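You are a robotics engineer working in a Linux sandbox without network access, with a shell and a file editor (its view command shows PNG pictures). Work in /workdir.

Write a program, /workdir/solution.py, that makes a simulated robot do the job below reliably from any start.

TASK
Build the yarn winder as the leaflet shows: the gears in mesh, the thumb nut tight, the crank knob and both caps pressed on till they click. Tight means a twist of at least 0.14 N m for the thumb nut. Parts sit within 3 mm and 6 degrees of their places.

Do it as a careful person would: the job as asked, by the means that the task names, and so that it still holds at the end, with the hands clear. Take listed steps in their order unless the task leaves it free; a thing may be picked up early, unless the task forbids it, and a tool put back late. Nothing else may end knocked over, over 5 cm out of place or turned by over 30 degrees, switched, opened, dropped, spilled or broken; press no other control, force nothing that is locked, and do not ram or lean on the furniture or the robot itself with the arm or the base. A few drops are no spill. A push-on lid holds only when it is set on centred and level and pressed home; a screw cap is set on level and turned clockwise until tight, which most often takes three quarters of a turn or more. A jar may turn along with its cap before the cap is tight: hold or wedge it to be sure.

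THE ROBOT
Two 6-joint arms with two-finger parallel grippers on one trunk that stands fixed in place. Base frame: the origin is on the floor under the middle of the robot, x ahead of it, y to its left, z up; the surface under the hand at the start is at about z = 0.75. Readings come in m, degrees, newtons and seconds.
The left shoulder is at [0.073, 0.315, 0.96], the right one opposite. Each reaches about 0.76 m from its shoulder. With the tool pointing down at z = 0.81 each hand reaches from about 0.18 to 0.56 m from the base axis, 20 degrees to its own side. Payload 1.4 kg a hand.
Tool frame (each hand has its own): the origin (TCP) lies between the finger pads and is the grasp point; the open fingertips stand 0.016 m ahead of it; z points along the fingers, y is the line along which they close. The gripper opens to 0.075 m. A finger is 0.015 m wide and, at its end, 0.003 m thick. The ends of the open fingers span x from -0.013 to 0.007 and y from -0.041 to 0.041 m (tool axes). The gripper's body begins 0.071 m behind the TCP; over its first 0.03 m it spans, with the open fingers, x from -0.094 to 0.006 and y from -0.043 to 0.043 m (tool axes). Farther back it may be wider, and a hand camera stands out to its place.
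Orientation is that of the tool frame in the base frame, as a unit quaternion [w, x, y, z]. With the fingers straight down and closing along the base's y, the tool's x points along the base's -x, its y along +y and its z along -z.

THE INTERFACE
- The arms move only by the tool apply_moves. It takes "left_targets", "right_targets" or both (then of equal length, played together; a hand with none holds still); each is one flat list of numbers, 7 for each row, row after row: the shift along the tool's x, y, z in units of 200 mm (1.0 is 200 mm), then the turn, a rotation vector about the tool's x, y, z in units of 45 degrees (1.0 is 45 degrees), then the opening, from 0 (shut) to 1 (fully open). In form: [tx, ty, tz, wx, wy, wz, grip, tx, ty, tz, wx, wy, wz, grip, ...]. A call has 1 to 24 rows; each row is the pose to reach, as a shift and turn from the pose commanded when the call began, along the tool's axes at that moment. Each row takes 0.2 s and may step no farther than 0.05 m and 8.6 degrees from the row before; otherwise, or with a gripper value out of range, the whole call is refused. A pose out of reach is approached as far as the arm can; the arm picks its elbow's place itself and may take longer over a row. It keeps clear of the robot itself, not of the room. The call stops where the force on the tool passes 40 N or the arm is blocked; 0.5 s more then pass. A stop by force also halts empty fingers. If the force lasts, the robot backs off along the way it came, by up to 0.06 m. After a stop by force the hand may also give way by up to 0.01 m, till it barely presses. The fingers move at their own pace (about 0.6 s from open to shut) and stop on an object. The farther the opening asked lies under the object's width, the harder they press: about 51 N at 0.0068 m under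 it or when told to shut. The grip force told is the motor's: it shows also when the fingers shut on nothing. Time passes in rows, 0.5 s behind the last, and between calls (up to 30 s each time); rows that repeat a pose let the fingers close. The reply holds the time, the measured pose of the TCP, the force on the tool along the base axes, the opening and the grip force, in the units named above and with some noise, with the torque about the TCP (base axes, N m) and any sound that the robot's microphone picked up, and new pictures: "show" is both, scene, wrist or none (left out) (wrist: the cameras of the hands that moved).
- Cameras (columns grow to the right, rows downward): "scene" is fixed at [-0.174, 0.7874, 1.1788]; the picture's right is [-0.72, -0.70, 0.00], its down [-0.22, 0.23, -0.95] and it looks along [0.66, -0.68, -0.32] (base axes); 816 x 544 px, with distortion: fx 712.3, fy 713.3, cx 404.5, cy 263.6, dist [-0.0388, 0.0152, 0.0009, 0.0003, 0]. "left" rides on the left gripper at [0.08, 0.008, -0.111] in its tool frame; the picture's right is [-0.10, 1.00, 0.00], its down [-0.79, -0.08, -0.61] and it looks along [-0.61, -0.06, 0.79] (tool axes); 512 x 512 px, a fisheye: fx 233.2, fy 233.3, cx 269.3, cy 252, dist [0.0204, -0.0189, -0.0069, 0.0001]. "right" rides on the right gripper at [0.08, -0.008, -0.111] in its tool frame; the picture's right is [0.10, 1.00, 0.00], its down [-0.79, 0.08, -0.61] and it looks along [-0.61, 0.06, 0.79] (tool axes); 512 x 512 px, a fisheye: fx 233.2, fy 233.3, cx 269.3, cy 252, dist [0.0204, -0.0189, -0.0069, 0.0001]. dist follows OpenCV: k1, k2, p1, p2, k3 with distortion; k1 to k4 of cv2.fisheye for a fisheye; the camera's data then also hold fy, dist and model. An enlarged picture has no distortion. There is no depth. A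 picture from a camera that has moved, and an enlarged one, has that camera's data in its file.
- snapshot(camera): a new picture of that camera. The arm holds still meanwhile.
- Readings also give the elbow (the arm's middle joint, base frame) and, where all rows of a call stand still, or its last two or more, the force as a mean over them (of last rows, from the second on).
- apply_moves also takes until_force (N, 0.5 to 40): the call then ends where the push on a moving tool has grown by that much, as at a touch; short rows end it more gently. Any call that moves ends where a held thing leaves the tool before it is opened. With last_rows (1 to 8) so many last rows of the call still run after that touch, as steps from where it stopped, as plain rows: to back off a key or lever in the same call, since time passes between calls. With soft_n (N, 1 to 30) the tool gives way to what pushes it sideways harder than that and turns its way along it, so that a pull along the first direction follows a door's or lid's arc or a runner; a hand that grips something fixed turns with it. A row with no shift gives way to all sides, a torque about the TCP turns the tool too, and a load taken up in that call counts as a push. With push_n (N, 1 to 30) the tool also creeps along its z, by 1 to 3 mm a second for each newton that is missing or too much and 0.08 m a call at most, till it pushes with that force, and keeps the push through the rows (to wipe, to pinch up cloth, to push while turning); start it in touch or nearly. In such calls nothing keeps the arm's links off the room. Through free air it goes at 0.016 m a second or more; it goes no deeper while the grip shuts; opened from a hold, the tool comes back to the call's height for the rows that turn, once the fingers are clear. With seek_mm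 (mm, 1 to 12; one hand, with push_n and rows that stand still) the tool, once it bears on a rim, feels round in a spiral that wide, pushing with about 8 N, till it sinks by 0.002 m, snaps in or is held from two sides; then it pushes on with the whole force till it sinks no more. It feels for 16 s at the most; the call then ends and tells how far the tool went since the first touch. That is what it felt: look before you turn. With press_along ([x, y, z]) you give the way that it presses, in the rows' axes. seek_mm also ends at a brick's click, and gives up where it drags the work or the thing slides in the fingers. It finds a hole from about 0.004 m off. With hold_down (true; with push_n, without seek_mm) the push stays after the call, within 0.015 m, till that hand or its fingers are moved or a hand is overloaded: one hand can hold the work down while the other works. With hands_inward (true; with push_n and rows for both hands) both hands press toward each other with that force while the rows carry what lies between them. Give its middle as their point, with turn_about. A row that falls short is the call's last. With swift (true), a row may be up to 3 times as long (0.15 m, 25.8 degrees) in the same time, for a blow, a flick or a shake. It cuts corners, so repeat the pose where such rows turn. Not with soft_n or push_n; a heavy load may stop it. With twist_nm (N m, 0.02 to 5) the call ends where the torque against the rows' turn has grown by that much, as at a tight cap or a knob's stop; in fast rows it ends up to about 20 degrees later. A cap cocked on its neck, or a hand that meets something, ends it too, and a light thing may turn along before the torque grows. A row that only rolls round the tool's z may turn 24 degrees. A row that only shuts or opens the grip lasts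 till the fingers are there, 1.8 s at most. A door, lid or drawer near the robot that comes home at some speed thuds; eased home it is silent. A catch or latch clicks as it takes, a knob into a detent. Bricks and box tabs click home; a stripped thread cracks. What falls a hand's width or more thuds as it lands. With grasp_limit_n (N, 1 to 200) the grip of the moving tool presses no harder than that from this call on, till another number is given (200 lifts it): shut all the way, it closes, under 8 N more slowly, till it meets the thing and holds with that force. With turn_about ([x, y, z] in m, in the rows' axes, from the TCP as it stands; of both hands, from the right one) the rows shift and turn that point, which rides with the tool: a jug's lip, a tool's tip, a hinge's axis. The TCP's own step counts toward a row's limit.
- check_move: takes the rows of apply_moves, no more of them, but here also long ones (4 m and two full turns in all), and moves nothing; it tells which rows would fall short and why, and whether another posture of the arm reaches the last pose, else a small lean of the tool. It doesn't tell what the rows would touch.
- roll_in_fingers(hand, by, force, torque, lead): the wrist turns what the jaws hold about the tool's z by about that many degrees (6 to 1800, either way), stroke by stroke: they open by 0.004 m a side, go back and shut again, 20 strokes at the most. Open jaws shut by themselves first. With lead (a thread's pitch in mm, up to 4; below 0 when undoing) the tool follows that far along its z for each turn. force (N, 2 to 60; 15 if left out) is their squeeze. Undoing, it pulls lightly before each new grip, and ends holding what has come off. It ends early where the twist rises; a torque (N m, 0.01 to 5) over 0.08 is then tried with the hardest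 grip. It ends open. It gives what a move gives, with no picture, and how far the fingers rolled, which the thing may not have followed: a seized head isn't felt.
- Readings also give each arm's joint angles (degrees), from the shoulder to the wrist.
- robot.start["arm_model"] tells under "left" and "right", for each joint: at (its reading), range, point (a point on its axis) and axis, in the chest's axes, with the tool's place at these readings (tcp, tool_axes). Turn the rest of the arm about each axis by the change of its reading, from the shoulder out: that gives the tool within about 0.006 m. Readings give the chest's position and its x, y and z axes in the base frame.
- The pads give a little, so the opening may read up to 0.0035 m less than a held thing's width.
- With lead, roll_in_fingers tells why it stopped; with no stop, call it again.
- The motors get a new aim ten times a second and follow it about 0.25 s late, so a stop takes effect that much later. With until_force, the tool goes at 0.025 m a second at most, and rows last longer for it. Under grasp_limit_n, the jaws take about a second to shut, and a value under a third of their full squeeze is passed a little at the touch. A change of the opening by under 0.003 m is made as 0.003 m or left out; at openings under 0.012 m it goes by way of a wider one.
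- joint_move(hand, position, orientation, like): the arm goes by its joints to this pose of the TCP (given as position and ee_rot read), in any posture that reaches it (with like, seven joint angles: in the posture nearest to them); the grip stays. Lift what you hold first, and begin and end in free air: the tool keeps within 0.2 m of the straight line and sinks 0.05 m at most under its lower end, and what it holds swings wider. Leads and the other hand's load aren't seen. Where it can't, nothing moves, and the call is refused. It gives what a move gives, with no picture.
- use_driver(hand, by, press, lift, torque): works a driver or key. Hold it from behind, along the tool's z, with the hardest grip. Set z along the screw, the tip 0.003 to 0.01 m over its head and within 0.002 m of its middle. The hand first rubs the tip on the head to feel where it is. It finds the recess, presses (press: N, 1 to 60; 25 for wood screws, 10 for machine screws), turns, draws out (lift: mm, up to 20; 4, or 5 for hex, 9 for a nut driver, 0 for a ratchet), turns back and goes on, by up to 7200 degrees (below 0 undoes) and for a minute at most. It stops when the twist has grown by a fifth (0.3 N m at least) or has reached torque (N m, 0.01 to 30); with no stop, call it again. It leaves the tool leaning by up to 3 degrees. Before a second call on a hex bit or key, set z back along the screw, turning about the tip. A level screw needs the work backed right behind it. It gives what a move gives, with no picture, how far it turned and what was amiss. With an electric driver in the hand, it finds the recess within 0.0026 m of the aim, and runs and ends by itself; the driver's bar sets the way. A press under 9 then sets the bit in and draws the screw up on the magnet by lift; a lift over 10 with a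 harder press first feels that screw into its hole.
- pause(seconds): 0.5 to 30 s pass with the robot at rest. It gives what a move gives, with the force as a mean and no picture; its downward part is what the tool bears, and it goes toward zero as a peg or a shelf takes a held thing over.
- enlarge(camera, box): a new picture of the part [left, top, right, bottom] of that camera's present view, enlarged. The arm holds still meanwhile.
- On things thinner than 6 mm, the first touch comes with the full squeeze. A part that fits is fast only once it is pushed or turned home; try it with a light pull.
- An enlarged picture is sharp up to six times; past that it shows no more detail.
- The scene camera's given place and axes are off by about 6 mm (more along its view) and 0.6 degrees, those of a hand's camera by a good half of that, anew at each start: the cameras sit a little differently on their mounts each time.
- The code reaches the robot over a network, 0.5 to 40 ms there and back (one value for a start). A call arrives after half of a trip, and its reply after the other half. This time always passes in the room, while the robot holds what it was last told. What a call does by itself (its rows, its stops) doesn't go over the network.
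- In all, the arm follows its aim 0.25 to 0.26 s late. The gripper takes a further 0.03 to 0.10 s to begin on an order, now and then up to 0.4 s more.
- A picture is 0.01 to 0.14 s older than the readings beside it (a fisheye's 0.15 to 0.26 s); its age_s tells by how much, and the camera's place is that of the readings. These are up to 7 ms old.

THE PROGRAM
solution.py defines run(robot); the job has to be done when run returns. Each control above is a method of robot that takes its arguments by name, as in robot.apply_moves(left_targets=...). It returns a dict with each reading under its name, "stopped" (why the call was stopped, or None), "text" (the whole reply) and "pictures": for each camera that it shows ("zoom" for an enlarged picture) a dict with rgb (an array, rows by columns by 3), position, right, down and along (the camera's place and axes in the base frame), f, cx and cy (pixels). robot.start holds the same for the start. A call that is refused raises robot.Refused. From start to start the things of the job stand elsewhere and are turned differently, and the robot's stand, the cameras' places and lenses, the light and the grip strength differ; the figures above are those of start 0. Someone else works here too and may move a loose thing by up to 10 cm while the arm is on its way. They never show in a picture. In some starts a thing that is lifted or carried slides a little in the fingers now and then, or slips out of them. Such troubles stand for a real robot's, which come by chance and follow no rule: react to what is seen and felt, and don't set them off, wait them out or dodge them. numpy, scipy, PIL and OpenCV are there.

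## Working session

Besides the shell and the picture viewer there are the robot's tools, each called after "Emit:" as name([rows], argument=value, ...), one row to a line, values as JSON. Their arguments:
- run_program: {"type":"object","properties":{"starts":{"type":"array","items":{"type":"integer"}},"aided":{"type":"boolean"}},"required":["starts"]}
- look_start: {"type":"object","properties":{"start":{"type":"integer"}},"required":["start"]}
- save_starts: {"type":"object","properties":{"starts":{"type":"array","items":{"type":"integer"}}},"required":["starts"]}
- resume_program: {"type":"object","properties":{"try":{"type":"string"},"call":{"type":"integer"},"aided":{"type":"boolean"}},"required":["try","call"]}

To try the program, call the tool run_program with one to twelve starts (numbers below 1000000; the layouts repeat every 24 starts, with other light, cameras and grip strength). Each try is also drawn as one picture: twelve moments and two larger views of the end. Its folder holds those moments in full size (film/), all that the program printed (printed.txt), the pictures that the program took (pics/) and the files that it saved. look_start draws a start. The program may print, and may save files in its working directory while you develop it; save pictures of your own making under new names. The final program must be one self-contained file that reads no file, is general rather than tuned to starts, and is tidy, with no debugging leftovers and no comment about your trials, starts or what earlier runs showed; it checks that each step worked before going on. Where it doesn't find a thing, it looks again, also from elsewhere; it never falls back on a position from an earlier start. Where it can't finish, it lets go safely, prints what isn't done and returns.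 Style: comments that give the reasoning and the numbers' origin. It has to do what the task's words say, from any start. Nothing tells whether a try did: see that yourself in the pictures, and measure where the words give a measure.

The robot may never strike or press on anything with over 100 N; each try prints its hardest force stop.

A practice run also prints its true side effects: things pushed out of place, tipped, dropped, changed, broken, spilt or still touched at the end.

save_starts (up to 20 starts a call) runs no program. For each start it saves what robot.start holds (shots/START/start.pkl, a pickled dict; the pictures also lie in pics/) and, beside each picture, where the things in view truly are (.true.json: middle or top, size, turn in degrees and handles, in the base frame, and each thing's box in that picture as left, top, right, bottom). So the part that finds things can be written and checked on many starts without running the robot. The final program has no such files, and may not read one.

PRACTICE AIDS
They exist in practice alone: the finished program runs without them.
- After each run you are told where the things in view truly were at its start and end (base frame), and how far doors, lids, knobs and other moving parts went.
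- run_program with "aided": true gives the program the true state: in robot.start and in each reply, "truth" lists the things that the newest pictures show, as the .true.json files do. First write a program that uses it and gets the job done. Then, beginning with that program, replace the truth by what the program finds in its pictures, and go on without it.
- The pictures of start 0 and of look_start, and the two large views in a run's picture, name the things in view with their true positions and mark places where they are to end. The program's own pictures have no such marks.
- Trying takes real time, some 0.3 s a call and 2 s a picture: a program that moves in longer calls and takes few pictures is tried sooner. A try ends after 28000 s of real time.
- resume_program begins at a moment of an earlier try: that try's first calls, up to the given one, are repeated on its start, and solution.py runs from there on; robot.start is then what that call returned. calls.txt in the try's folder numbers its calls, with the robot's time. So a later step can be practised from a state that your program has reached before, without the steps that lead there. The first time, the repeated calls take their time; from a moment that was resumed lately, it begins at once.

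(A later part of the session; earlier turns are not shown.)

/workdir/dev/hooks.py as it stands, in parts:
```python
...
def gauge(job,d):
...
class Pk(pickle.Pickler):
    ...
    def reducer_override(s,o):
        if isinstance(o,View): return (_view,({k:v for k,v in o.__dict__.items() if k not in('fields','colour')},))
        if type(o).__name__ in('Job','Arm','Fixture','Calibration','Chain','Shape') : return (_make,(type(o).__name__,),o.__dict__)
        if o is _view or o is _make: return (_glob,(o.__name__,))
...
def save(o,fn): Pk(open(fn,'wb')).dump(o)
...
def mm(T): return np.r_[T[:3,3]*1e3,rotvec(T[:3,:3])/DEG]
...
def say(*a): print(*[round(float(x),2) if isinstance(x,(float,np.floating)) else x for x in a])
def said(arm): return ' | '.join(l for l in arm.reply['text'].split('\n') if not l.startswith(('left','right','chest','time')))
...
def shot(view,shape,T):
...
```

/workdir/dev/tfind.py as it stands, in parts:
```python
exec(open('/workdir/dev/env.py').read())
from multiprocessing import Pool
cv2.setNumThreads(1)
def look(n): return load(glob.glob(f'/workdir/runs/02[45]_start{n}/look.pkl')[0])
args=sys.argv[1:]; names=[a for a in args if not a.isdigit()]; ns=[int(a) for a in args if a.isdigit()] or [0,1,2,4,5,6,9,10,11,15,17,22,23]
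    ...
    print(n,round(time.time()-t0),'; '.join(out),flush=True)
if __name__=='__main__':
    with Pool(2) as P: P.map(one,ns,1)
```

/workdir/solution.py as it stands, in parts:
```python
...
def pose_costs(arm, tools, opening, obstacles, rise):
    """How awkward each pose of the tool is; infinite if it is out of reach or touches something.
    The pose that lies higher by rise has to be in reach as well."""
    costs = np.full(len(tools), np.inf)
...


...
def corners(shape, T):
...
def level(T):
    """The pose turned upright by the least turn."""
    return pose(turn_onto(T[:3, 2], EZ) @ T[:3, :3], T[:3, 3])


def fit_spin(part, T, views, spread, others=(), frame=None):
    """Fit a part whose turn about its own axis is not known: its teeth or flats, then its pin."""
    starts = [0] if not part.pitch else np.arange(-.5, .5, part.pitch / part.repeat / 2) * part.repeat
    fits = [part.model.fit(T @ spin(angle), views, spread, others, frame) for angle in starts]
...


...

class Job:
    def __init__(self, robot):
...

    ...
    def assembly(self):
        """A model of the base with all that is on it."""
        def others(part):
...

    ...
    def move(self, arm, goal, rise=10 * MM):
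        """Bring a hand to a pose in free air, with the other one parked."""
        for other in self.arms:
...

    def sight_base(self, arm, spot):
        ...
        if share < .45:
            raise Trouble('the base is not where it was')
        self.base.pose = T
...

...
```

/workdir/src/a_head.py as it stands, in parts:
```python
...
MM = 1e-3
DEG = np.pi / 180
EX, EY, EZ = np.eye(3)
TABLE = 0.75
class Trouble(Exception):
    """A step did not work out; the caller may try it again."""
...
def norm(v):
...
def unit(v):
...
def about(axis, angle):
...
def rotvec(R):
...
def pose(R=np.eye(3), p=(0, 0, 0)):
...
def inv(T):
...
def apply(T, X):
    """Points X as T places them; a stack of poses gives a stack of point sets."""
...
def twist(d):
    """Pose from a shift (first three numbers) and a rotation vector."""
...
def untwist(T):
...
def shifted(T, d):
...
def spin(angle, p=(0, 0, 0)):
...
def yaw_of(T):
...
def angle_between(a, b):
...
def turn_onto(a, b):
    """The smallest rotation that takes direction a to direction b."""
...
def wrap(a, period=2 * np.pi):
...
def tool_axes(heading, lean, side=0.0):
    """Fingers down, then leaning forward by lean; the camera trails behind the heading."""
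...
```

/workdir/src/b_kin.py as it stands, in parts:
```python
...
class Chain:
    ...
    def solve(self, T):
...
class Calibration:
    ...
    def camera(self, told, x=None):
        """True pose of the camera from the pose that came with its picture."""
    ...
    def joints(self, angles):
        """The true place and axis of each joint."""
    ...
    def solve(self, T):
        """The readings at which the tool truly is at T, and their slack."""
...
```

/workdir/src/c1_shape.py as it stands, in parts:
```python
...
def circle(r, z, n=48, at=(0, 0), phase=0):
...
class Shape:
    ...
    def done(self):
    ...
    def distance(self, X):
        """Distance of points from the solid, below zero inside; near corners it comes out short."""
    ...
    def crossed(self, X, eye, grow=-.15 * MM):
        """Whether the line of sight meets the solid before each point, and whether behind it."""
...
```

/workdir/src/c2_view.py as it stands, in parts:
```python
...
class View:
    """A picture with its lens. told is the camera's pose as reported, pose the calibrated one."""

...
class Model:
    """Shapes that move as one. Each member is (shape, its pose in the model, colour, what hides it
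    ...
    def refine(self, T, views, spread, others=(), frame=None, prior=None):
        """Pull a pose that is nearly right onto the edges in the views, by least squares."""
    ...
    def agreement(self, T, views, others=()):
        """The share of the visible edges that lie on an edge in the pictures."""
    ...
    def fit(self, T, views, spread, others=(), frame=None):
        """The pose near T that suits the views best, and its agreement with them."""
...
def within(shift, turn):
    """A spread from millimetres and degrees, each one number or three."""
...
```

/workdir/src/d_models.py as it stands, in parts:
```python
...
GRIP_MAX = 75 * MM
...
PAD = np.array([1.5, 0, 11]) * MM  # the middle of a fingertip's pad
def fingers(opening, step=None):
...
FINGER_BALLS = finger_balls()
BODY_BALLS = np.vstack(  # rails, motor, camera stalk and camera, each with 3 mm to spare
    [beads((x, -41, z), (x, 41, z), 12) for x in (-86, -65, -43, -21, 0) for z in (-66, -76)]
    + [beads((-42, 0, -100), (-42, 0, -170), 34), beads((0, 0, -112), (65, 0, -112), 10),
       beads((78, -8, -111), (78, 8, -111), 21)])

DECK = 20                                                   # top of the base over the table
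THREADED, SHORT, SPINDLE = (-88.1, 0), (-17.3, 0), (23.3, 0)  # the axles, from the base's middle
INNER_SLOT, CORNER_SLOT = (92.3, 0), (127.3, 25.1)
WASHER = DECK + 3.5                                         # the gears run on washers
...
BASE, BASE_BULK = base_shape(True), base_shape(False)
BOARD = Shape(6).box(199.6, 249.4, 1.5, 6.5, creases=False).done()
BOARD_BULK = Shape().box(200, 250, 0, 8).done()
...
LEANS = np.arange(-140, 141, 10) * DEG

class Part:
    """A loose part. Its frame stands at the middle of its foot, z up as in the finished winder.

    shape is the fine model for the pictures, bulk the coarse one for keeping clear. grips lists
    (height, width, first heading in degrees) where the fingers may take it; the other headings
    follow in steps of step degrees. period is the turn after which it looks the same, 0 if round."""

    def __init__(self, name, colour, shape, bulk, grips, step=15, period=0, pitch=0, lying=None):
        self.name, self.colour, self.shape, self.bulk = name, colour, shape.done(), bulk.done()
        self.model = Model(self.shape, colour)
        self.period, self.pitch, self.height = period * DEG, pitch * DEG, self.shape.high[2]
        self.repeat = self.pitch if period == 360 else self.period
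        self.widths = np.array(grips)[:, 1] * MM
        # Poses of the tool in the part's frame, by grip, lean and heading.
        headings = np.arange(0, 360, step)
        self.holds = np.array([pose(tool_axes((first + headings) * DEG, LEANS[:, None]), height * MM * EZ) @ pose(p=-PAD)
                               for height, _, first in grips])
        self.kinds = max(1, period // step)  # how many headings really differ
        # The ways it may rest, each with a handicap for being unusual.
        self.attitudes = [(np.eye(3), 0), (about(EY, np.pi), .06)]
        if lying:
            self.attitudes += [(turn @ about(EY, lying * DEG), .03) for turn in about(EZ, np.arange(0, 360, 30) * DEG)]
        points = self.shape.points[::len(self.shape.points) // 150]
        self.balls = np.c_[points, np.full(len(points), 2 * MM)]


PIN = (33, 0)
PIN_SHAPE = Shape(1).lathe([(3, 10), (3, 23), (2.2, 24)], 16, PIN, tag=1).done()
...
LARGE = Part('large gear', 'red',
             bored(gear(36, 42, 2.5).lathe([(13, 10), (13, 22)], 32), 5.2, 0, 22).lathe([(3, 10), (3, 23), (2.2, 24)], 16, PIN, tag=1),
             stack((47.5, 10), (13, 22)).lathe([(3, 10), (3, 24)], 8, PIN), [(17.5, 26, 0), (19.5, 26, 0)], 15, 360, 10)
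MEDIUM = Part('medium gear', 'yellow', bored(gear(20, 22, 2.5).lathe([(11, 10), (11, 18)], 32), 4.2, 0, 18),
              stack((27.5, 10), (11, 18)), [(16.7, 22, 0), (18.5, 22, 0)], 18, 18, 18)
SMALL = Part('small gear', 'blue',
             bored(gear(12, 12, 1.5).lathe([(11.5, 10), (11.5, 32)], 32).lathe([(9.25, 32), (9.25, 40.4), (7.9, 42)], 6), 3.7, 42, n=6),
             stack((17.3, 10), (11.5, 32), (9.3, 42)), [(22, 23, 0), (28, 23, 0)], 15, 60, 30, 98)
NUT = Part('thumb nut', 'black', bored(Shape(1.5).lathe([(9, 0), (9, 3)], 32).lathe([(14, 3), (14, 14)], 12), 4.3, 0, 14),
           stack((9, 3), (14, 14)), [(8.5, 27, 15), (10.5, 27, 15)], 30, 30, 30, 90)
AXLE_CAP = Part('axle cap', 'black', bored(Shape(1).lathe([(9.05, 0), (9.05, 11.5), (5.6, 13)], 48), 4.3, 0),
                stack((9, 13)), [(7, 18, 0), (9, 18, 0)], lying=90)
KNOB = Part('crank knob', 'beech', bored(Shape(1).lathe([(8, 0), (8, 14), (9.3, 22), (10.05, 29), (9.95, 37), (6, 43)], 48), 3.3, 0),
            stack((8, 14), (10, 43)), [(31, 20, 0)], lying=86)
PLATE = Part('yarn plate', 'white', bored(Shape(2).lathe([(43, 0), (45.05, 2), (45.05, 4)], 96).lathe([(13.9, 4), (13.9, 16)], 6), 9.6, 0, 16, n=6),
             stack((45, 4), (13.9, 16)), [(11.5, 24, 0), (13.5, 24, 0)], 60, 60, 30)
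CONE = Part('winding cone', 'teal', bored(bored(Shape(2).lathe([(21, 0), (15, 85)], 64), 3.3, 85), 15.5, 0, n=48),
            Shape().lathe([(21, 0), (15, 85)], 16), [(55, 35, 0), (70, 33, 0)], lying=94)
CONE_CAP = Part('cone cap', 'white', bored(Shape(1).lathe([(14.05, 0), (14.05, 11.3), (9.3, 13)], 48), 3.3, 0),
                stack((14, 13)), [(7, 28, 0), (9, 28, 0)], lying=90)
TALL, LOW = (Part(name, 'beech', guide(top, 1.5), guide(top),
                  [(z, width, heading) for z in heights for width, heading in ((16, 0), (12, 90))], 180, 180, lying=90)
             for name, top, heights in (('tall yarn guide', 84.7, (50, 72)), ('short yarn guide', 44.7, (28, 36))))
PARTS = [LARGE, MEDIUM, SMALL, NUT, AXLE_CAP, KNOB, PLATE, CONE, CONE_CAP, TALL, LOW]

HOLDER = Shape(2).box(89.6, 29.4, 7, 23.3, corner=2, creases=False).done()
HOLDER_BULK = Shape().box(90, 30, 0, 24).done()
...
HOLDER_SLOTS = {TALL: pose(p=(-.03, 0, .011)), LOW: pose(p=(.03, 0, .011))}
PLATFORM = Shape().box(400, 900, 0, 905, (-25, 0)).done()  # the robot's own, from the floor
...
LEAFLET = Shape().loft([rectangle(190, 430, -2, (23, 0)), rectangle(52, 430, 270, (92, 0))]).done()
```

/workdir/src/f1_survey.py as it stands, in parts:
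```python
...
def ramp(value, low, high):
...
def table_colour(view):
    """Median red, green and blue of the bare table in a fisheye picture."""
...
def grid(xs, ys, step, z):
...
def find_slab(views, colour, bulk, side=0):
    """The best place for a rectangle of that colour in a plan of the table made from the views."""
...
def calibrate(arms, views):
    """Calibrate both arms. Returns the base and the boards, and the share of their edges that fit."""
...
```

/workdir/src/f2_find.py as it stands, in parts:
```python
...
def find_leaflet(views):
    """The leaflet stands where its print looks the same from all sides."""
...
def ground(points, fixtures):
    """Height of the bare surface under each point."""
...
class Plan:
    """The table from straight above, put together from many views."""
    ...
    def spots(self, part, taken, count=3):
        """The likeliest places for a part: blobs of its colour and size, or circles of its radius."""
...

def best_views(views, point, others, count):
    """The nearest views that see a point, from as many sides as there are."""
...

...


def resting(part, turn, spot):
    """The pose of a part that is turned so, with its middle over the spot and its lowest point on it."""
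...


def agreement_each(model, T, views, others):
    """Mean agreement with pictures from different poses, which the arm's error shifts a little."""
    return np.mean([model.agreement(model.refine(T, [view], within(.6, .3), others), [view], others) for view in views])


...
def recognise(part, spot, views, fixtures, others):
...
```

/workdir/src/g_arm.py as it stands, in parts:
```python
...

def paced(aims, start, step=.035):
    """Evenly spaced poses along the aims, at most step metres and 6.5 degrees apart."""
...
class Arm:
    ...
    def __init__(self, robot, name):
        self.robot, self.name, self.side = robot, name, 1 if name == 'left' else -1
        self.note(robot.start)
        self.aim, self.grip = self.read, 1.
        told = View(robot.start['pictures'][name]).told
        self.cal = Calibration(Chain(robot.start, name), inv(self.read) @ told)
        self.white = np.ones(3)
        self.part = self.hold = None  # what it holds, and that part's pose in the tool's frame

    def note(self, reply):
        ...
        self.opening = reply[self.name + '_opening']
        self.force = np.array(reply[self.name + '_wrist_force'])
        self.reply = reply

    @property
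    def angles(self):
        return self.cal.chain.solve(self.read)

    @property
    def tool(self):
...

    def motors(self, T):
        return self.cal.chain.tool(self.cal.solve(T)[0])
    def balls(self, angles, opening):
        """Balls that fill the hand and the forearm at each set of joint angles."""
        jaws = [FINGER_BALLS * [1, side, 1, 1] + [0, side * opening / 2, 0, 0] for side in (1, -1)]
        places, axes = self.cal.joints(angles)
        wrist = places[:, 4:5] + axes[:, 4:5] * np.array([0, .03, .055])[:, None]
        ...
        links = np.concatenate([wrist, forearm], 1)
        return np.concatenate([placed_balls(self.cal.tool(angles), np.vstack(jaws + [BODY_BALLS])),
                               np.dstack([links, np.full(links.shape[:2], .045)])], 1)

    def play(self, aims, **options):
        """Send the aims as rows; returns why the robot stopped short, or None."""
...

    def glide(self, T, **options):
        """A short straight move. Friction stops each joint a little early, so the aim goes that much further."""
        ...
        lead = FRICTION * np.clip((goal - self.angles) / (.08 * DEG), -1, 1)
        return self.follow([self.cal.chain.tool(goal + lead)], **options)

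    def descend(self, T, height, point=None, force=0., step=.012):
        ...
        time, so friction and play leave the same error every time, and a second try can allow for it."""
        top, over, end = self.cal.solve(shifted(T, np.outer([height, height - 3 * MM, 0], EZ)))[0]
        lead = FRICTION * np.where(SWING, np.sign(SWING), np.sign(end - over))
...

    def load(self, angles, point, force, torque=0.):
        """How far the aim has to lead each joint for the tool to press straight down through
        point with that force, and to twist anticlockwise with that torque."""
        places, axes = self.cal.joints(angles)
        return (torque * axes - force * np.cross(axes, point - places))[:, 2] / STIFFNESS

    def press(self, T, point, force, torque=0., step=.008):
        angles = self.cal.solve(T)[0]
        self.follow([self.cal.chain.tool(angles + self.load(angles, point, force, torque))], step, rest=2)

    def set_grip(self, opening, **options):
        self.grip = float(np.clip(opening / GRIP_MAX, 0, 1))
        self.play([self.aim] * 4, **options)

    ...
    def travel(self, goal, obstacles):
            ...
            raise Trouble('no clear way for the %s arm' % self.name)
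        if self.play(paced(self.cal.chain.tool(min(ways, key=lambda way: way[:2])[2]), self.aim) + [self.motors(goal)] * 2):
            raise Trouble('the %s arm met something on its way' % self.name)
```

```bash
cd /workdir && python3 - <<'E'
# ---- models
s=open('src/d_models.py').read()
a=s.index('class Part:'); b=s.index('PIN = (33, 0)')
s=s[:a]+'''class Part:
    """A loose part. Its frame stands at the middle of its foot, z up as in the finished winder.

    shape is the fine model for the pictures, bulk the coarse one for keeping clear. grips lists
    (height, width, first heading) where the fingers may take it; the other headings follow in steps
    of step. It looks the same after a turn by period (0 if round), and its teeth or flats follow
    one another by pitch. lying is the tilt of its axis when it lies on its side."""

    def __init__(self, name, colour, shape, bulk, grips, step=15, period=0, pitch=0, lying=None):
        self.name, self.colour, self.shape, self.bulk = name, colour, shape.done(), bulk.done()
        self.model, self.height = Model(self.shape, colour), self.shape.high[2]
        self.period, self.pitch = period * DEG, pitch * DEG
        self.spins = np.arange(0, 360, step) * DEG
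        self.widths = np.array(grips)[:, 1] * MM
        # Poses of the tool in the part's frame, by grip, lean and heading.
        self.holds = np.array([pose(tool_axes(first * DEG + self.spins, LEANS[:, None]), height * MM * EZ) @ pose(p=-PAD)
                               for height, _, first in grips])
        sides = [about(EZ, heading * DEG) @ about(EY, lying * DEG) @ about(EZ, roll * DEG)
                 for heading in (range(0, 360, 30) if lying else ()) for roll in ((0, 90) if period == 180 else (0,))]
        # The ways it may be found, each with a handicap for being unusual, and the ways to set it down.
        self.attitudes = [(np.eye(3), 0), (about(EY, np.pi), .06)] + [(turn, .03) for turn in sides]
        self.rests = [np.eye(3)] * (period != 180) + sides * (not pitch)
        points = self.shape.points[::len(self.shape.points) // 150]
        self.balls = np.c_[points, np.full(len(points), 2 * MM)]


'''+s[b:]
s=s.replace('''HOLDER = Shape''','''# Each part's peg, the height of its seat over the table, and how far above its seat it passes over
# the peg's tip and begins to fit closely (mm). The knob's are counted in the large gear's frame.
SEATS = {LARGE: (THREADED, WASHER, 32.8, 32.8), MEDIUM: (SHORT, WASHER, 26.6, 26.6), SMALL: (SPINDLE, WASHER, 130, 130),
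         NUT: (THREADED, 46, 10.3, 10.3), AXLE_CAP: (SHORT, 42, 8.1, 8.1), KNOB: (PIN, 10, 14, 14),
         PLATE: (SPINDLE, 55.5, 98, 10), CONE: (SPINDLE, 59.5, 94, 80), CONE_CAP: (SPINDLE, 145, 8.5, 8.5),
         TALL: (INNER_SLOT, 8, 12, 12), LOW: (CORNER_SLOT, 8, 12, 12)}
MATES = {MEDIUM: LARGE, SMALL: MEDIUM, KNOB: LARGE, PLATE: SMALL}  # whose turn a part has to suit
CLICKING = AXLE_CAP, KNOB, CONE_CAP

HOLDER = Shape''')
open('src/d_models.py','w').write(s)

# ---- finder
s=open('src/f2_find.py').read()
a=s.index('def best_views('); b=s.index('def resting(')
s=s[:a]+s[b:]
s=s.replace("model.agreement(model.refine(T, [view], within(.6, .3), others), [view], others)","model.fit(T, [view], within(1, .3), others)[1]")
j=open('src/j_job.py').read()
a=j.index('def fit_spin('); b=j.index('class Job:')
spinfit=j[a:b].replace("starts = [0] if not part.pitch else np.arange(-.5, .5, part.pitch / part.repeat / 2) * part.repeat","repeat = part.pitch if part is LARGE else part.period\n    starts = np.arange(-repeat / 2, repeat / 2 - 1e-6, part.pitch / 2) if part.pitch else [0]")
s=s.replace('def agreement_each(',spinfit+'def agreement_each(')
open('src/f2_find.py','w').write(s)

# ---- arm
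s=open('src/g_arm.py').read()
s=s.replace('''def paced(''','''def backed_off(tools, distance):
    """The tool raised in the plane of its fingers, so that they slide along what lies between them."""
    y = tools[..., :3, 1]
    return shifted(tools, np.asarray(distance)[..., None] * unit(EZ - y[..., 2:] * y))


def paced(''')
s=s.replace("self.cal.solve(shifted(T, np.outer([height, height - 3 * MM, 0], EZ)))[0]","self.cal.solve(backed_off(T, [height, height - 3 * MM, 0]))[0]")
s=s.replace('''        self.part = self.hold = None  # what it holds, and that part's pose in the tool's frame
''','''        self.part = self.hold = self.width = None  # what it holds, its pose in the tool's frame, its width there
        self.astray = self.clicked = False
''').replace("        self.note(robot.start)\n        self.aim, self.grip = self.read, 1.\n","        self.clicked = False\n        self.note(robot.start)\n        self.aim, self.grip = self.read, 1.\n").replace("self.astray = self.clicked = False","self.astray = False")
s=s.replace("        self.force = np.array(reply[self.name + '_wrist_force'])\n","        self.clicked |= 'snap' in reply['text'] or 'click' in reply['text']\n")
a=s.index('    def play('); b=s.index('    def glide(')
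s=s[:a]+'''    def play(self, aims):
        """Send the aims as rows."""
        for first in range(0, len(aims), 24):
            chunk = np.array(aims[first:first + 24])
            rows = np.c_[untwist(inv(self.aim) @ chunk) / np.repeat([.2, 45 * DEG], 3), np.full(len(chunk), self.grip)]
            self.note(self.robot.apply_moves(**{self.name + '_targets': rows.ravel().tolist()}))
            if self.reply['stopped']:
                self.aim, self.astray = self.read, True
                raise Trouble('the %s arm stopped: %s' % (self.name, self.reply['stopped']))
            self.aim = chunk[-1]
            if self.part and self.opening < self.width / 2:
                raise Trouble('the %s has slipped out' % self.part.name)

    def follow(self, aims, step=.02, rest=1):
        """Go through the aims in rows of at most step metres and 7 degrees, then rest a few rows."""
        self.play(paced(aims, self.aim, step) + [aims[-1]] * rest)

    def rejoin(self):
        """After a stop the commanded pose is known only roughly; a move by the joints sets it anew."""
        x, y, z, w = Rotation.from_matrix(self.aim[:3, :3]).as_quat()
        self.note(self.robot.joint_move(hand=self.name, position=self.aim[:3, 3].tolist(), orientation=[w, x, y, z],
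                                        like=self.reply[self.name + '_joint angles']))
        self.astray = False

'''+s[b:]
s=s.replace("        return self.follow([self.cal.chain.tool(goal + lead)], **options)","        self.follow([self.cal.chain.tool(goal + lead)], **options)")
s=s.replace('''    def set_grip(self, opening, **options):''','''    def set_grip(self, opening):''').replace("self.play([self.aim] * 4, **options)","self.play([self.aim] * 4)")
s=s.replace('''        if self.play(paced(self.cal.chain.tool(min(ways, key=lambda way: way[:2])[2]), self.aim) + [self.motors(goal)] * 2):
            raise Trouble('the %s arm met something on its way' % self.name)
''','''        self.play(paced(self.cal.chain.tool(min(ways, key=lambda way: way[:2])[2]), self.aim) + [self.motors(goal)] * 2)
''')
s=s.replace('''    def load(self, angles, point, force, torque=0.):
        """How far the aim has to lead each joint for the tool to press straight down through
        point with that force, and to twist anticlockwise with that torque."""
        places, axes = self.cal.joints(angles)
        return (torque * axes - force * np.cross(axes, point - places))[:, 2] / STIFFNESS

    def press(self, T, point, force, torque=0., step=.008):
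        angles = self.cal.solve(T)[0]
        self.follow([self.cal.chain.tool(angles + self.load(angles, point, force, torque))], step, rest=2)
''','''    def load(self, angles, point, force):
        """How far the aim has to lead each joint for the tool to press straight down through point."""
        places, axes = self.cal.joints(angles)
        return -force * np.cross(axes, point - places)[:, 2] / STIFFNESS

    def press(self, tools, point, force):
        """Go through one pose or several, pressing down with that force."""
        angles = self.cal.solve(np.reshape(tools, (-1, 4, 4)))[0]
        self.follow([self.cal.chain.tool(a + self.load(a, point, force)) for a in angles], .008, rest=2)
''')
s=s.replace('''    def motors(self''','''    @property
    def held(self):
        return self.tool @ self.hold

    def motors(self''')
open('src/g_arm.py','w').write(s)
E
cat > src/h_plan.py <<'E'
# ---------------------------------------------------------------- choosing how to hold a part

JAW_ROOM = 10 * MM  # how much wider than a part the fingers open around it
HOVER = 35 * MM     # how far above a grasp the hand stops to look
REGRASP = 2.5       # the cost of setting a part down and taking it again, as much as one cramped pose


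def pose_costs(arm, tools, opening, obstacles, rise):
    """How awkward each pose of the tool is; infinite if it is out of reach or touches something.
    The pose that lies higher by rise has to be in reach as well."""
    costs = np.full(tools.shape[:-2], np.inf)
    chain, flat, tools = arm.cal.chain, costs.reshape(-1), tools.reshape(-1, 4, 4)
    index = np.flatnonzero((tools[:, 2, 2] < .3) & (abs(tools[:, 2, 1]) < .72) & (chain.slack(chain.solve(tools)) > -12 * DEG))
    if len(index):
        angles, slack = arm.cal.solve(tools[index])
        slack = np.minimum(slack, arm.cal.solve(shifted(tools[index], rise * EZ))[1])
        index, angles, slack = (a[slack > 1 * DEG] for a in (index, angles, slack))
    if len(index):
        gaps = clearances(arm.balls(angles, opening), obstacles)
        cost = (2 * (1 - slack / (14 * DEG)).clip(0) ** 2 + 2 * ((1 - gaps / (8 * MM)).clip(0) ** 2).sum(1)
                + 2 * (1 + tools[index, 2, 2]) + 2 * abs(tools[index, 2, 1]) + .1 * (angles[:, 4:] ** 2).sum(1))
        flat[index] = np.where(gaps.min(1) > .7 * MM, cost, np.inf)
    return costs


class Stop:
    """A pose in which a part may rest, with the cost of every hold there by arm, grip, lean and heading.
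    The part may be set down turned about its axis by each of its spins; tolls tells what that adds."""

    def __init__(self, part, T, arms, obstacles, tolls=0., rise=HOVER, to_go=np.inf):
        self.part, self.pose, self.obstacles, self.rise = part, T, obstacles, rise
        self.tolls = tolls + 0 * part.spins
        self.to_go = to_go  # the cost of the rest of the way from here
        self.costs = np.array([[pose_costs(arm, T @ holds, width + JAW_ROOM, obstacles, rise)
                                for holds, width in zip(part.holds, part.widths)] for arm in arms])

    def putting(self):
        """For every hold, the cost of setting the part down here and going on from there."""
        return np.min([np.roll(self.costs, -k, -1) + toll for k, toll in enumerate(self.tolls)], 0) + self.to_go

    def offer(self, arm):
        """The same for the hold that an arm really has, and the pose in which to set the part down."""
        poses = self.pose @ spin(self.part.spins)
        costs = pose_costs(arm, poses @ inv(arm.hold), arm.width + JAW_ROOM, self.obstacles, self.rise) + self.tolls
        return costs.min() + self.to_go, poses[costs.argmin()]


def own_costs(part):
    """For every hold, the cost of the hand coming close to the part anywhere but at its pads."""
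    costs = []
    for holds, width in zip(part.holds, part.widths):
        balls = placed_balls(holds.reshape(-1, 4, 4), hand_balls(width + JAW_ROOM))
        gaps = clearances(balls, [(part.bulk, pose())])[:, 1].reshape(holds.shape[:2])
        costs.append(np.where(gaps > .7 * MM, 3 * (1 - gaps / (4 * MM)).clip(0) ** 2, np.inf))
    return np.array(costs)


def free_spots(part, fixtures, obstacles):
    """A few roomy, level spots across the near side of the table. The table surely reaches from one
    board to the other, so they lie within the outline round all the fixtures."""
    points = grid((.2, .6), (-.55, .55), .01, 0).reshape(-1, 3)
    outline = cv2.convexHull(np.float32([apply(f.pose, f.bulk.corners[0])[:, :2] for f in fixtures]).reshape(-1, 2))
    points[:, 2] = ground(points, fixtures)
    even = np.ptp(ground(points[:, None] + circle(part.shape.radius + 4 * MM, 0, 16), fixtures), axis=1) == 0
    points = points[even & [cv2.pointPolygonTest(outline, (x, y), True) > .01 for x, y, _ in points]]
    room = np.min([shape.distance(apply(inv(T), points + 8 * MM * EZ)) for shape, T in obstacles if shape is not BOARD_BULK], 0)
    room -= part.shape.radius
    points, room = points[room > 8 * MM], room[room > 8 * MM]
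    worth = np.minimum(room, .05) - .4 * norm(points[:, :2] - np.array([(.38, y) for y in (.26, .1, 0, -.1, -.26)])[:, None])
    return points[np.unique(worth.argmax(1))] if len(points) else []


def spare_stops(part, arms, fixtures, obstacles):
    """Every way to set a part down on a free spot. On its side it may roll, which costs extra."""
    return [Stop(part, resting(part, turn, spot), arms, obstacles, .7 * (turn[2, 2] < .5))
            for spot in free_spots(part, fixtures, obstacles) for turn in part.rests]


def route(part, start, seat, find_spares):
    """The cost of the whole way to the seat for every first hold, and the stops that may be used."""
    own, stops = own_costs(part), [seat]
    holding = own + seat.putting()
    if (start.costs + holding).min() > 2 * REGRASP:
        stops += find_spares()
        for _ in range(3):
            for stop in stops[1:]:
                stop.to_go = REGRASP + (stop.costs + holding).min()
            holding = own + np.min([stop.putting() for stop in stops], 0)
    return start.costs + holding, stops
E
python3 - <<'E'
s=open('/workdir/src/g_arm.py').read()
s=s.replace('''        jaws = [FINGER_BALLS * [1, side, 1, 1] + [0, side * opening / 2, 0, 0] for side in (1, -1)]
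        places''','''        places''').replace("np.vstack(jaws + [BODY_BALLS])","hand_balls(opening)")
open('/workdir/src/g_arm.py','w').write(s)
s=open('/workdir/src/d_models.py').read()
s=s.replace('''

DECK = 20 ''','''

def hand_balls(opening):
    return np.vstack([FINGER_BALLS * [1, side, 1, 1] + [0, side * opening / 2, 0, 0] for side in (1, -1)] + [BODY_BALLS])


DECK = 20 ''')
open('/workdir/src/d_models.py','w').write(s)
E
cat > src/i_bench.py <<'E'
# ---------------------------------------------------------------- knowing what is on the table

SURVEY = [  # for the left hand: x, y, z, heading, lean, sideways lean
    (.42, .42, .98, 15, 10, 0), (.48, .30, .97, 0, 25, 0), (.36, .24, .97, -10, 0, 20), (.36, .16, .97, -70, 10, 0),
    (.45, .06, .97, -30, 15, 0), (.40, .10, .97, 20, 15, 0), (.44, .16, .96, -20, 35, -15), (.33, .10, .97, -35, 5, 0),
    (.29, .33, .97, 10, 0, 0)]
PARK = (.28, .47, 1., 30, 5, 0)
GAZE = np.array([.03, 0, .18])  # a point in the tool's frame that the camera sees well, clear of the fingers
SEARCH_ORDER = TALL, LOW, LARGE, MEDIUM, SMALL, CONE, PLATE, NUT, AXLE_CAP, CONE_CAP, KNOB  # plainest first


def station(arm, x, y, z, heading, lean, side):
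    return pose(tool_axes(arm.side * heading * DEG, lean * DEG, arm.side * side * DEG), (x, arm.side * y, z))


def cube(middle, half):
    return middle + half * np.r_[np.eye(3), -np.eye(3)]


def level(T):
    """The pose turned upright by the least turn."""
    return pose(turn_onto(T[:3, 2], EZ) @ T[:3, :3], T[:3, 3])


class Bench:
    """The arms, and what their cameras have shown of the table."""

    def __init__(self, robot):
        self.robot = robot
        self.arms = [Arm(robot, name) for name in ('left', 'right')]
        self.fixtures, self.furniture = [], [(PLATFORM, pose())]
        self.places = {}   # where each loose part lies
        self.mounted = {}  # the parts that are home, in the base's frame

    @property
    def base(self):
        return self.fixtures[0]

    def obstacles(self, without=None):
        placed = {**self.places, **{part: self.base.pose @ T for part, T in self.mounted.items()}}
        return ([(fixture.bulk, fixture.pose) for fixture in self.fixtures] + self.furniture
                + [(part.bulk, T) for part, T in placed.items() if part is not without])

    def blinds(self, without=None):
        """What may hide a part from a camera. The boards lie too low for that."""
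        held = [(arm.part.bulk, arm.held) for arm in self.arms if arm.part not in (None, without)]
        return held + [(shape, T) for shape, T in self.obstacles(without) if shape is not BOARD_BULK]

    def assembly(self):
        """A model of the base with all that is on it."""
        def others(part):
            return [(other.bulk, T) for other, T in self.mounted.items() if other is not part]
        return Model(BASE, 'wood', others(None), [(part.shape, T, part.colour, others(part)) for part, T in self.mounted.items()])

    def seat(self, part):
        """Where a part belongs, in the base's frame."""
        at, height = SEATS[part][:2]
        T, mate = pose(p=np.r_[at, height] * MM), self.mounted.get(MATES.get(part))
        if part is KNOB:
            return mate @ T
        if part is PLATE:
            return T @ spin(yaw_of(mate))
        if mate is not None:  # gears in mesh: a tooth of one faces a gap of the other
            toward = np.arctan2(*(T - mate)[1::-1, 3])
            return T @ spin(toward + np.pi + ((toward - yaw_of(mate)) / MATES[part].pitch - .5) * part.pitch)
        return T

    def park(self, arm):
        if norm((arm.tool - station(arm, *PARK))[:3, 3]) > .03:
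            arm.travel(station(arm, *PARK), self.obstacles())
        if arm.astray:
            arm.rejoin()

    def move(self, arm, goal):
        """Bring a hand to a pose in free air, with the other one parked."""
        self.park(self.arms[arm.side > 0])
        arm.travel(backed_off(goal, 10 * MM), self.obstacles())
        arm.descend(goal, 10 * MM)

    def tour(self):
        """For each arm, wide pictures of the table from all its stations."""
        views = []
        for arm in self.arms:
            self.park(arm)
        for arm in self.arms:
            arm.grip, own, mounts = 0, [], []
            for where in SURVEY:
                arm.descend(station(arm, *where), 10 * MM, step=.035)
                own.append(arm.snapshot())
                mounts.append(untwist(inv(arm.read) @ own[-1].told))
            arm.grip = .4
            arm.follow([station(arm, *PARK)], .035, rest=3)
            if not self.fixtures:
                arm.cal.mount = arm.cal.eye = twist(np.mean(mounts, 0))
                arm.white = np.median([unit(table_colour(view)) for view in own], 0)
            for view in own:
                view.white = arm.white
            views.append(own)
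        return views

    def visit(self, spot, count):
        """Bring a hand to that many poses from which its camera sees the spot, each from another side."""
        turns = tool_axes(np.arange(-105, 106, 15)[:, None] * DEG, np.arange(-20, 46, 13) * DEG).reshape(-1, 3, 3)
        tools, obstacles, options = pose(turns, spot - turns @ GAZE), self.obstacles(), []
        for arm in self.arms:
            eyes = (tools @ arm.cal.eye)[:, :3, 3]
            hidden = sum(shape.crossed(apply(inv(T), eyes), apply(inv(T), spot))[0] for shape, T in obstacles)
            costs = pose_costs(arm, tools, 0, obstacles, 10 * MM) + 3 * hidden
            options.append((np.sort(costs)[:30].clip(0, 20).mean() + 2 * norm(arm.tool[:3, 3] - spot), arm, eyes - spot, costs))
        _, arm, rays, costs = min(options, key=lambda option: option[0])
        arm.grip = 0
        for _ in range(count if costs.min() < np.inf else 0):
            best = costs.argmin()
            self.move(arm, tools[best])
            yield arm
            costs += 5 * ramp(angle_between(rays, rays[best]), 45 * DEG, 0)

    def close_ups(self, spot, part):
        return [arm.enlarge(cube(spot, part.shape.radius + 12 * MM)) for arm in self.visit(spot, 3)]

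    def look_around(self):
        """Find the fixtures and every part that is not home yet. The first look also calibrates the arms."""
        left, right = self.tour()
        views = left + right
        if self.fixtures:
            self.find_fixtures_again(views)
        else:
            fixtures, share = calibrate(self.arms, (left, right))
            say('calibrated', share)  #DBG
            if share < .78:  # about 0.9 unless something was moved meanwhile
                raise Trouble('the pictures of the table do not agree')
            for arm in self.arms:
                arm.measure_eye()
            self.fixtures = fixtures
        holder = find_holder(views, self.fixtures[2])
        self.furniture = [(PLATFORM, pose()), (LEAFLET, find_leaflet(views)), (HOLDER_BULK, holder)]
        self.places = {part: holder @ T for part, T in HOLDER_SLOTS.items() if part not in self.mounted}
        plan = Plan(views, self.fixtures, self.blinds())
        for part in SEARCH_ORDER:
            if part not in self.mounted:
                self.find(part, plan)

    def find_fixtures_again(self, views):
        for fixture, side in zip(self.fixtures, (0, 1, -1)):
            model = Model(BOARD, 'wood') if side else self.assembly()
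            old = spin(yaw_of(fixture.pose), (*fixture.pose[:2, 3], TABLE))
            new = find_slab(views, 'board' if side else 'beech', fixture.bulk, side)[0]
            new = new @ spin(np.pi * (new[:3, 0] @ old[:3, 0] < 0))
            fits = [model.fit(T, views, within((5, 5, .01), (.001, .001, 2))) for T in (old, new)]
            say(' fixture', [(mm(inv(old) @ T)[[0, 1, 5]], round(q, 2)) for T, q in fits])  #DBG
            fixture.pose = max(fits, key=lambda found: found[1])[0]

    def find(self, part, plan):
        """Look closely at the likeliest places for a part until one of them shows it well."""
        T, share = self.places.pop(part, None), 0
        others = self.blinds()
        if T is not None:  # a guide, which should stand in its holder
            self.places[part] = T
            views = self.close_ups(apply(T, part.shape.middle), part)
            T = part.model.fit(T, views, within((1.5, 1.5, 1), 1), others)[0]
            share = agreement_each(part.model, T, views, others)
            del self.places[part]
        for spot in plan.spots(part, [(shape, S) for shape, S in others if shape is not BASE_BULK]):
            views = self.close_ups(spot, part) if share < .6 else []
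            if views:
                T, share = max((T, share), recognise(part, spot, views, self.fixtures, others), key=lambda found: found[1])
        say('found', part.name, share, judge(self, part, T))  #DBG
        if share > .4:
            self.places[part] = T

    def sight_base(self, arm, spot):
        """Measure the base around a spot given in its frame, and return the two pictures. The arm's error
        differs from pose to pose by some millimetres, so only what is seen from one pose fits together."""
        spot, below = apply(self.base.pose, [spot, (*spot[:2], DECK * MM)])
        views = [arm.enlarge(cube(spot, .035)), arm.enlarge(cube(below, .1))]
        prior = shifted(level(self.base.pose), (TABLE - self.base.pose[2, 3]) * EZ)
        others = [(part.bulk, T) for part, T in self.places.items()] + [(arm.part.bulk, arm.held) for arm in self.arms if arm.part]
        T, share = self.assembly().fit(prior, views, within((3, 3, 1.5), (.15, .15, 1)), others, pose(p=below))
        say(' base', (apply(T @ inv(self.base.pose), spot) - spot) * 1e3, rotvec(T[:3, :3] @ prior[:3, :3].T) / DEG, share); shot(views[0], BASE, T)  #DBG
        if share < .45:
            raise Trouble('the base is not where it was')
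        self.base.pose = T
        return views

    def inspect(self, part, T):
        """Measure a part that should be on its peg near T. Returns its pose in the base's frame, or None."""
        views, frames = [], []
        for arm in self.visit(apply(self.base.pose @ T, part.shape.middle), 2):
            views.append(self.sight_base(arm, apply(T, part.shape.middle))[int(part.shape.radius > .035)])
            frames.append(self.base.pose)
        for view, frame in zip(views, frames):
            view.pose = self.base.pose @ inv(frame) @ view.pose
        others, fits = self.blinds(part), []
        for lift in (0, 5 * MM, 10 * MM):
            start = self.base.pose @ pose(T[:3, :3], self.seat(part)[:3, 3] + lift * EZ)
            fits.append(fit_spin(part, start, views, within((.6, .6, 2), (1, 1, max(1, part.pitch / DEG / 5))), others))
        seen, share = max(fits, key=lambda found: found[1])
        say(' inspected', part.name, mm(inv(self.base.pose @ self.seat(part)) @ seen), [round(f[1], 2) for f in fits]); shot(views[0], part.shape, seen)  #DBG
        return inv(self.base.pose) @ seen if share > .4 else None
E
cat > src/j_job.py <<'E'
# ---------------------------------------------------------------- the job

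ATTEMPTS = 6
THREAD = 1.25 * MM  # the pitch of M8


class Job(Bench):

    def seat_stop(self, part):
        T, tolls = self.base.pose @ self.seat(part), 0.
        if part is SMALL:  # only whole teeth keep it in mesh
            tolls = np.where(abs(wrap(part.spins, part.pitch)) < 1e-6, 0, np.inf)
        if part is LARGE:  # its pin should end where an arm can put the knob on, and away from the spindle
            pins = apply(T @ spin(part.spins), np.r_[PIN, 0] * MM)
            reach = np.min([norm((pins - arm.cal.chain.foot)[:, :2]) for arm in self.arms], 0)
            tolls = 15 * (reach - max(reach.min(), .48)).clip(0) + .3 * (1 + np.cos(part.spins))
        return Stop(part, T, self.arms, self.obstacles(part), tolls, (SEATS[part][2] + 18) * MM, to_go=0)

    def spare_stops(self, part):
        return spare_stops(part, self.arms, self.fixtures, self.obstacles(part))

    def sight_held(self, arm, spread):
        """Measure how the part sits in the fingers."""
        part = arm.part
        view = arm.enlarge(apply(arm.held, part.bulk.hull))
        tool = view.pose @ inv(arm.cal.eye)
        T, share = part.model.fit(tool @ arm.hold, [view], spread, frame=tool @ pose(p=PAD))
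        say(' held', mm(inv(tool @ pose(p=PAD)) @ T @ inv(arm.hold) @ pose(p=PAD)), share); shot(view, part.shape, T)  #DBG
        if share < .3:
            raise Trouble('the %s has shifted in the fingers' % part.name)
        arm.hold = inv(tool) @ T

    def grasp(self, part, costs):
        """Take a part by the cheapest hold, after a last look from just above it."""
        side, grip, lean, heading = np.unravel_index(costs.argmin(), costs.shape)
        if costs.min() == np.inf:
            raise Trouble('neither arm can handle the %s as it lies' % part.name)
        arm, hold, width, T = self.arms[side], part.holds[grip, lean, heading], part.widths[grip], self.places[part]
        say('grasp', part.name, arm.name, grip, LEANS[lean] / DEG, costs.min())  #DBG
        arm.grip = (width + JAW_ROOM) / GRIP_MAX
        self.move(arm, backed_off(T @ hold, HOVER))
        view = arm.enlarge(apply(T, part.bulk.hull))
        seen, share = part.model.fit(T, [view], within(2.5, (1, 1, 3)), self.blinds(part))
        say(' lies', mm(inv(T) @ seen), share); shot(view, part.shape, seen)  #DBG
        if share < .35:
            raise Trouble('the %s is not where it was' % part.name)
        arm.arrive(seen @ hold, 1.2 * MM, HOVER)
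        arm.set_grip(0)
        say(' gripped', (arm.tool - seen @ hold)[:3, 3] * 1e3, arm.opening * 1e3, width * 1e3)  #DBG
        if not -4.5 * MM < arm.opening - width < 2 * MM:  # the pads give by up to 3.5 mm
            raise Trouble('the fingers have missed the %s' % part.name)
        # Closing turns the part square to the pads and moves it to the middle between them.
        local, centre = inv(arm.tool) @ seen, apply(hold, PAD)
        turn = turn_onto(local[:3, :3] @ hold[:3, 1], EY) @ local[:3, :3]
        arm.part, arm.width, arm.hold = part, width, pose(turn, apply(local, centre) * [1, 0, 1] - turn @ centre)
        del self.places[part]
        return arm

    def let_go(self, arm):
        if arm.part:
            self.places[arm.part] = arm.held
        arm.part = None
        arm.set_grip(arm.opening + JAW_ROOM + 1.5 * MM)
        arm.glide(backed_off(arm.tool, HOVER), step=.012, rest=2)

    def set_down(self, arm, T):
        self.move(arm, shifted(T @ inv(arm.hold), 15 * MM * EZ))
        arm.descend(T @ inv(arm.hold), 12 * MM, apply(T, arm.part.shape.middle), 1)
        say(' set down', mm(inv(T) @ arm.held))  #DBG
        self.let_go(arm)

    def fetch(self, part):
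        """Take a part by a hold with which it can be put on. Where no such hold is to be had, set it down
        in between: turned, or where the other arm reaches it. Returns the arm and the seat to aim for."""
        for _ in range(5):
            start, seat = Stop(part, self.places[part], self.arms, self.obstacles(part)), self.seat_stop(part)
            costs, stops = route(part, start, seat, lambda: self.spare_stops(part))
            arm = self.grasp(part, costs)
            arm.glide(shifted(arm.tool, HOVER * EZ), step=.012, rest=2)
            self.sight_held(arm, within((2, .7, 2), (1.5, 4, 1.5)))
            cost, T, stop = min(((*stop.offer(arm), stop) for stop in stops), key=lambda offer: offer[0])
            if cost == np.inf:
                raise Trouble('the %s sits badly in the fingers' % part.name)
            if stop is seat:
                return arm, inv(self.base.pose) @ T
            say(' via', T[:3, 3], T[:3, 2], cost)  #DBG
            self.set_down(arm, T)
        raise Trouble('the %s cannot be turned the right way' % part.name)

    def line_up(self, arm, seat, height):
        """Hover the part that high over its seat, and measure both from there. Returns the seat."""
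        part, mate = arm.part, MATES.get(arm.part)
        for _ in range(3):
            goal = self.base.pose @ seat @ pose(p=height * EZ) @ inv(arm.hold)
            if norm((arm.tool - goal)[:2, 3]) > .02:
                self.move(arm, goal)
            else:
                arm.descend(goal, 9 * MM)
            self.sight_held(arm, within((2, .5, 2), (1, 4, 1)))
            views = self.sight_base(arm, seat[:3, 3] + (height - 10 * MM) * EZ)
            if mate:  # it may have turned since it was put on
                T, share = mate.model.fit(self.base.pose @ self.mounted[mate], views, within(.4, (.3, .3, mate.pitch / DEG / 6)), self.blinds(mate))
                say(' mate', mm(inv(self.base.pose @ self.mounted[mate]) @ T), share)  #DBG
                if share > .45:
                    self.mounted[mate] = spin(yaw_of(inv(self.base.pose) @ T), self.mounted[mate][:3, 3])
            # Of the turns in which it fits, take the one nearest to how it hangs.
            seat, repeat = self.seat(part), part.pitch if part is SMALL else part.period
            hangs = yaw_of(inv(self.base.pose @ seat) @ arm.held)
            seat = seat @ spin(hangs - wrap(hangs, repeat) if part in (MEDIUM, SMALL, PLATE, TALL, LOW) else hangs)
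            off = untwist(inv(self.base.pose @ seat @ pose(p=height * EZ)) @ arm.held)
            if norm(off[:3]) < 5 * MM and norm(off[3:]) < 3 * DEG:
                break
        return self.base.pose @ seat

    def peck(self, arm, seat, entry):
        """Dab the part on its peg, each time at the likeliest spot that is left, until it sinks."""
        over = seat @ pose(p=(entry - 1 * MM) * EZ)
        cells = grid((-.005, .0051), (-.005, .0051), .25 * MM, 0)
        # The camera judges distance less well than direction.
        along = unit((arm.tool @ arm.cal.eye - seat)[:3, 3] * [1, 1, 0])
        belief = (1 + ((cells @ along / 1.1e-3) ** 2 + (cells @ np.cross(along, EZ) / .6e-3) ** 2) / 4) ** -3
        trim = np.zeros(3)
        for _ in range(14):
            spot = cells.reshape(-1, 3)[cv2.GaussianBlur(belief, (0, 0), 2).argmax()]
            arm.descend(shifted(over @ inv(arm.hold), spot + trim), 9 * MM, over[:3, 3], 2.5)
            off = (arm.held - over)[:3, 3]
            say('   peck along/side/z', np.array([off @ along, off @ np.cross(along, EZ), off[2] - .001]) * 1e3, said(arm))  #DBG
            if off[2] < -1.3 * MM:
                return shifted(seat, spot)
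            trim -= .8 * (off - spot) * [1, 1, 0]
            belief *= 1 - .9 * np.exp(-(norm((cells - off)[..., :2]) / .8e-3) ** 4)
        arm.glide(shifted(over @ inv(arm.hold), 10 * MM * EZ))
        raise Trouble('the %s does not find its peg' % arm.part.name)

    def lower(self, arm, seat, height, force):
        """Press the part toward that height over its seat. Returns how high it is then."""
        now = (arm.held - seat)[2, 3]
        heights = np.linspace(now, height, int(abs(now - height) / .01) + 2)[1:]
        arm.press(shifted(seat @ inv(arm.hold), np.outer(heights, EZ)), seat[:3, 3], force)
        say('   lower', height * 1e3, force, mm(inv(seat) @ arm.held), said(arm))  #DBG
        return (arm.held - seat)[2, 3]

    def push_home(self, arm, seat):
        """Bring a part that is on its peg all the way down, and let go of it."""
        part, arm.clicked = arm.part, False
        if part in (MEDIUM, SMALL):  # if its teeth land on those of its mate, try it turned a little
            for turn in np.array([0, 1, -1, 2, -2, 3]) * part.pitch / 6:
                if self.lower(arm, seat @ spin(turn), 9 * MM, 2.5) < 7 * MM:
                    break
                self.lower(arm, seat @ spin(turn), 14 * MM, 0)
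            seat = seat @ spin(turn)
        if part is NUT:
            self.lower(arm, seat, 7 * MM, 4)
        else:
            for force in range(3, 40 if part in CLICKING else 20, 4):
                height = self.lower(arm, seat, 0, force)
                if arm.clicked if part in CLICKING else height < 1.5 * MM:
                    break
        self.lower(arm, seat, max((arm.held - seat)[2, 3], 0), 0)
        self.let_go(arm)
        if part in CLICKING and not arm.clicked:
            raise Trouble('the %s has not clicked' % part.name)

    def plan_stroke(self):
        """The arm and the hold that can turn the nut furthest in one go, its first heading and its sweep."""
        headings, best = np.arange(0, 360, 10) * DEG, (-np.inf,)
        seat, obstacles = self.base.pose @ self.seat(NUT), self.obstacles(NUT)
        for arm, lean in itertools.product(self.arms, np.arange(-20, 71, 10) * DEG):
            hold = pose(tool_axes(0, lean), 9.5 * MM * EZ) @ pose(p=-PAD)
            costs = pose_costs(arm, seat @ spin(headings) @ hold, NUT.widths[0] + JAW_ROOM, obstacles, HOVER)
            for first, steps in itertools.product(range(36), (3, 6, 9, 12, 15)):
                worth = 2.5 * np.log(steps) - costs[first - np.arange(steps + 1)].max()
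                if worth > best[0]:
                    best = worth, arm, spin(headings[first]) @ hold, steps * 10 * DEG
        if best[0] == -np.inf:
            raise Trouble('neither arm can turn the thumb nut')
        return best[1:]

    def screw(self):
        """Turn the nut down in strokes until it is tight.

        The wrist's springs serve as a torque wrench: turning freely, the tool trails its aim by about
        0.6 degrees, and each further degree is 0.175 N m. Near the end each step leads by only 4 degrees,
        which limits the twist to 0.6 N m; a lag of 2.5 degrees is twice the twist that is asked for."""
        arm, hold, sweep = self.plan_stroke()
        say('screw', arm.name, np.arccos(-hold[2, 2]) / DEG, sweep / DEG)  #DBG
        height = (inv(self.base.pose) @ self.places[NUT] - self.seat(NUT))[2, 3]
        turned, lowest, lag = 0, height, 0

        def tool(angle, lift=0.):
            return self.base.pose @ self.seat(NUT) @ spin(-angle, (height + lift) * EZ) @ hold

        arm.grip = (NUT.widths[0] + JAW_ROOM) / GRIP_MAX
        self.move(arm, tool(0, HOVER))
        for stroke in itertools.count():
            arm.descend(tool(0, 0 if stroke else 12 * MM), 5 * MM)
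            if stroke % 3 == 0:  # the base creeps a little with each stroke
                views = self.sight_base(arm, self.seat(NUT)[:3, 3] + 10 * MM * EZ)
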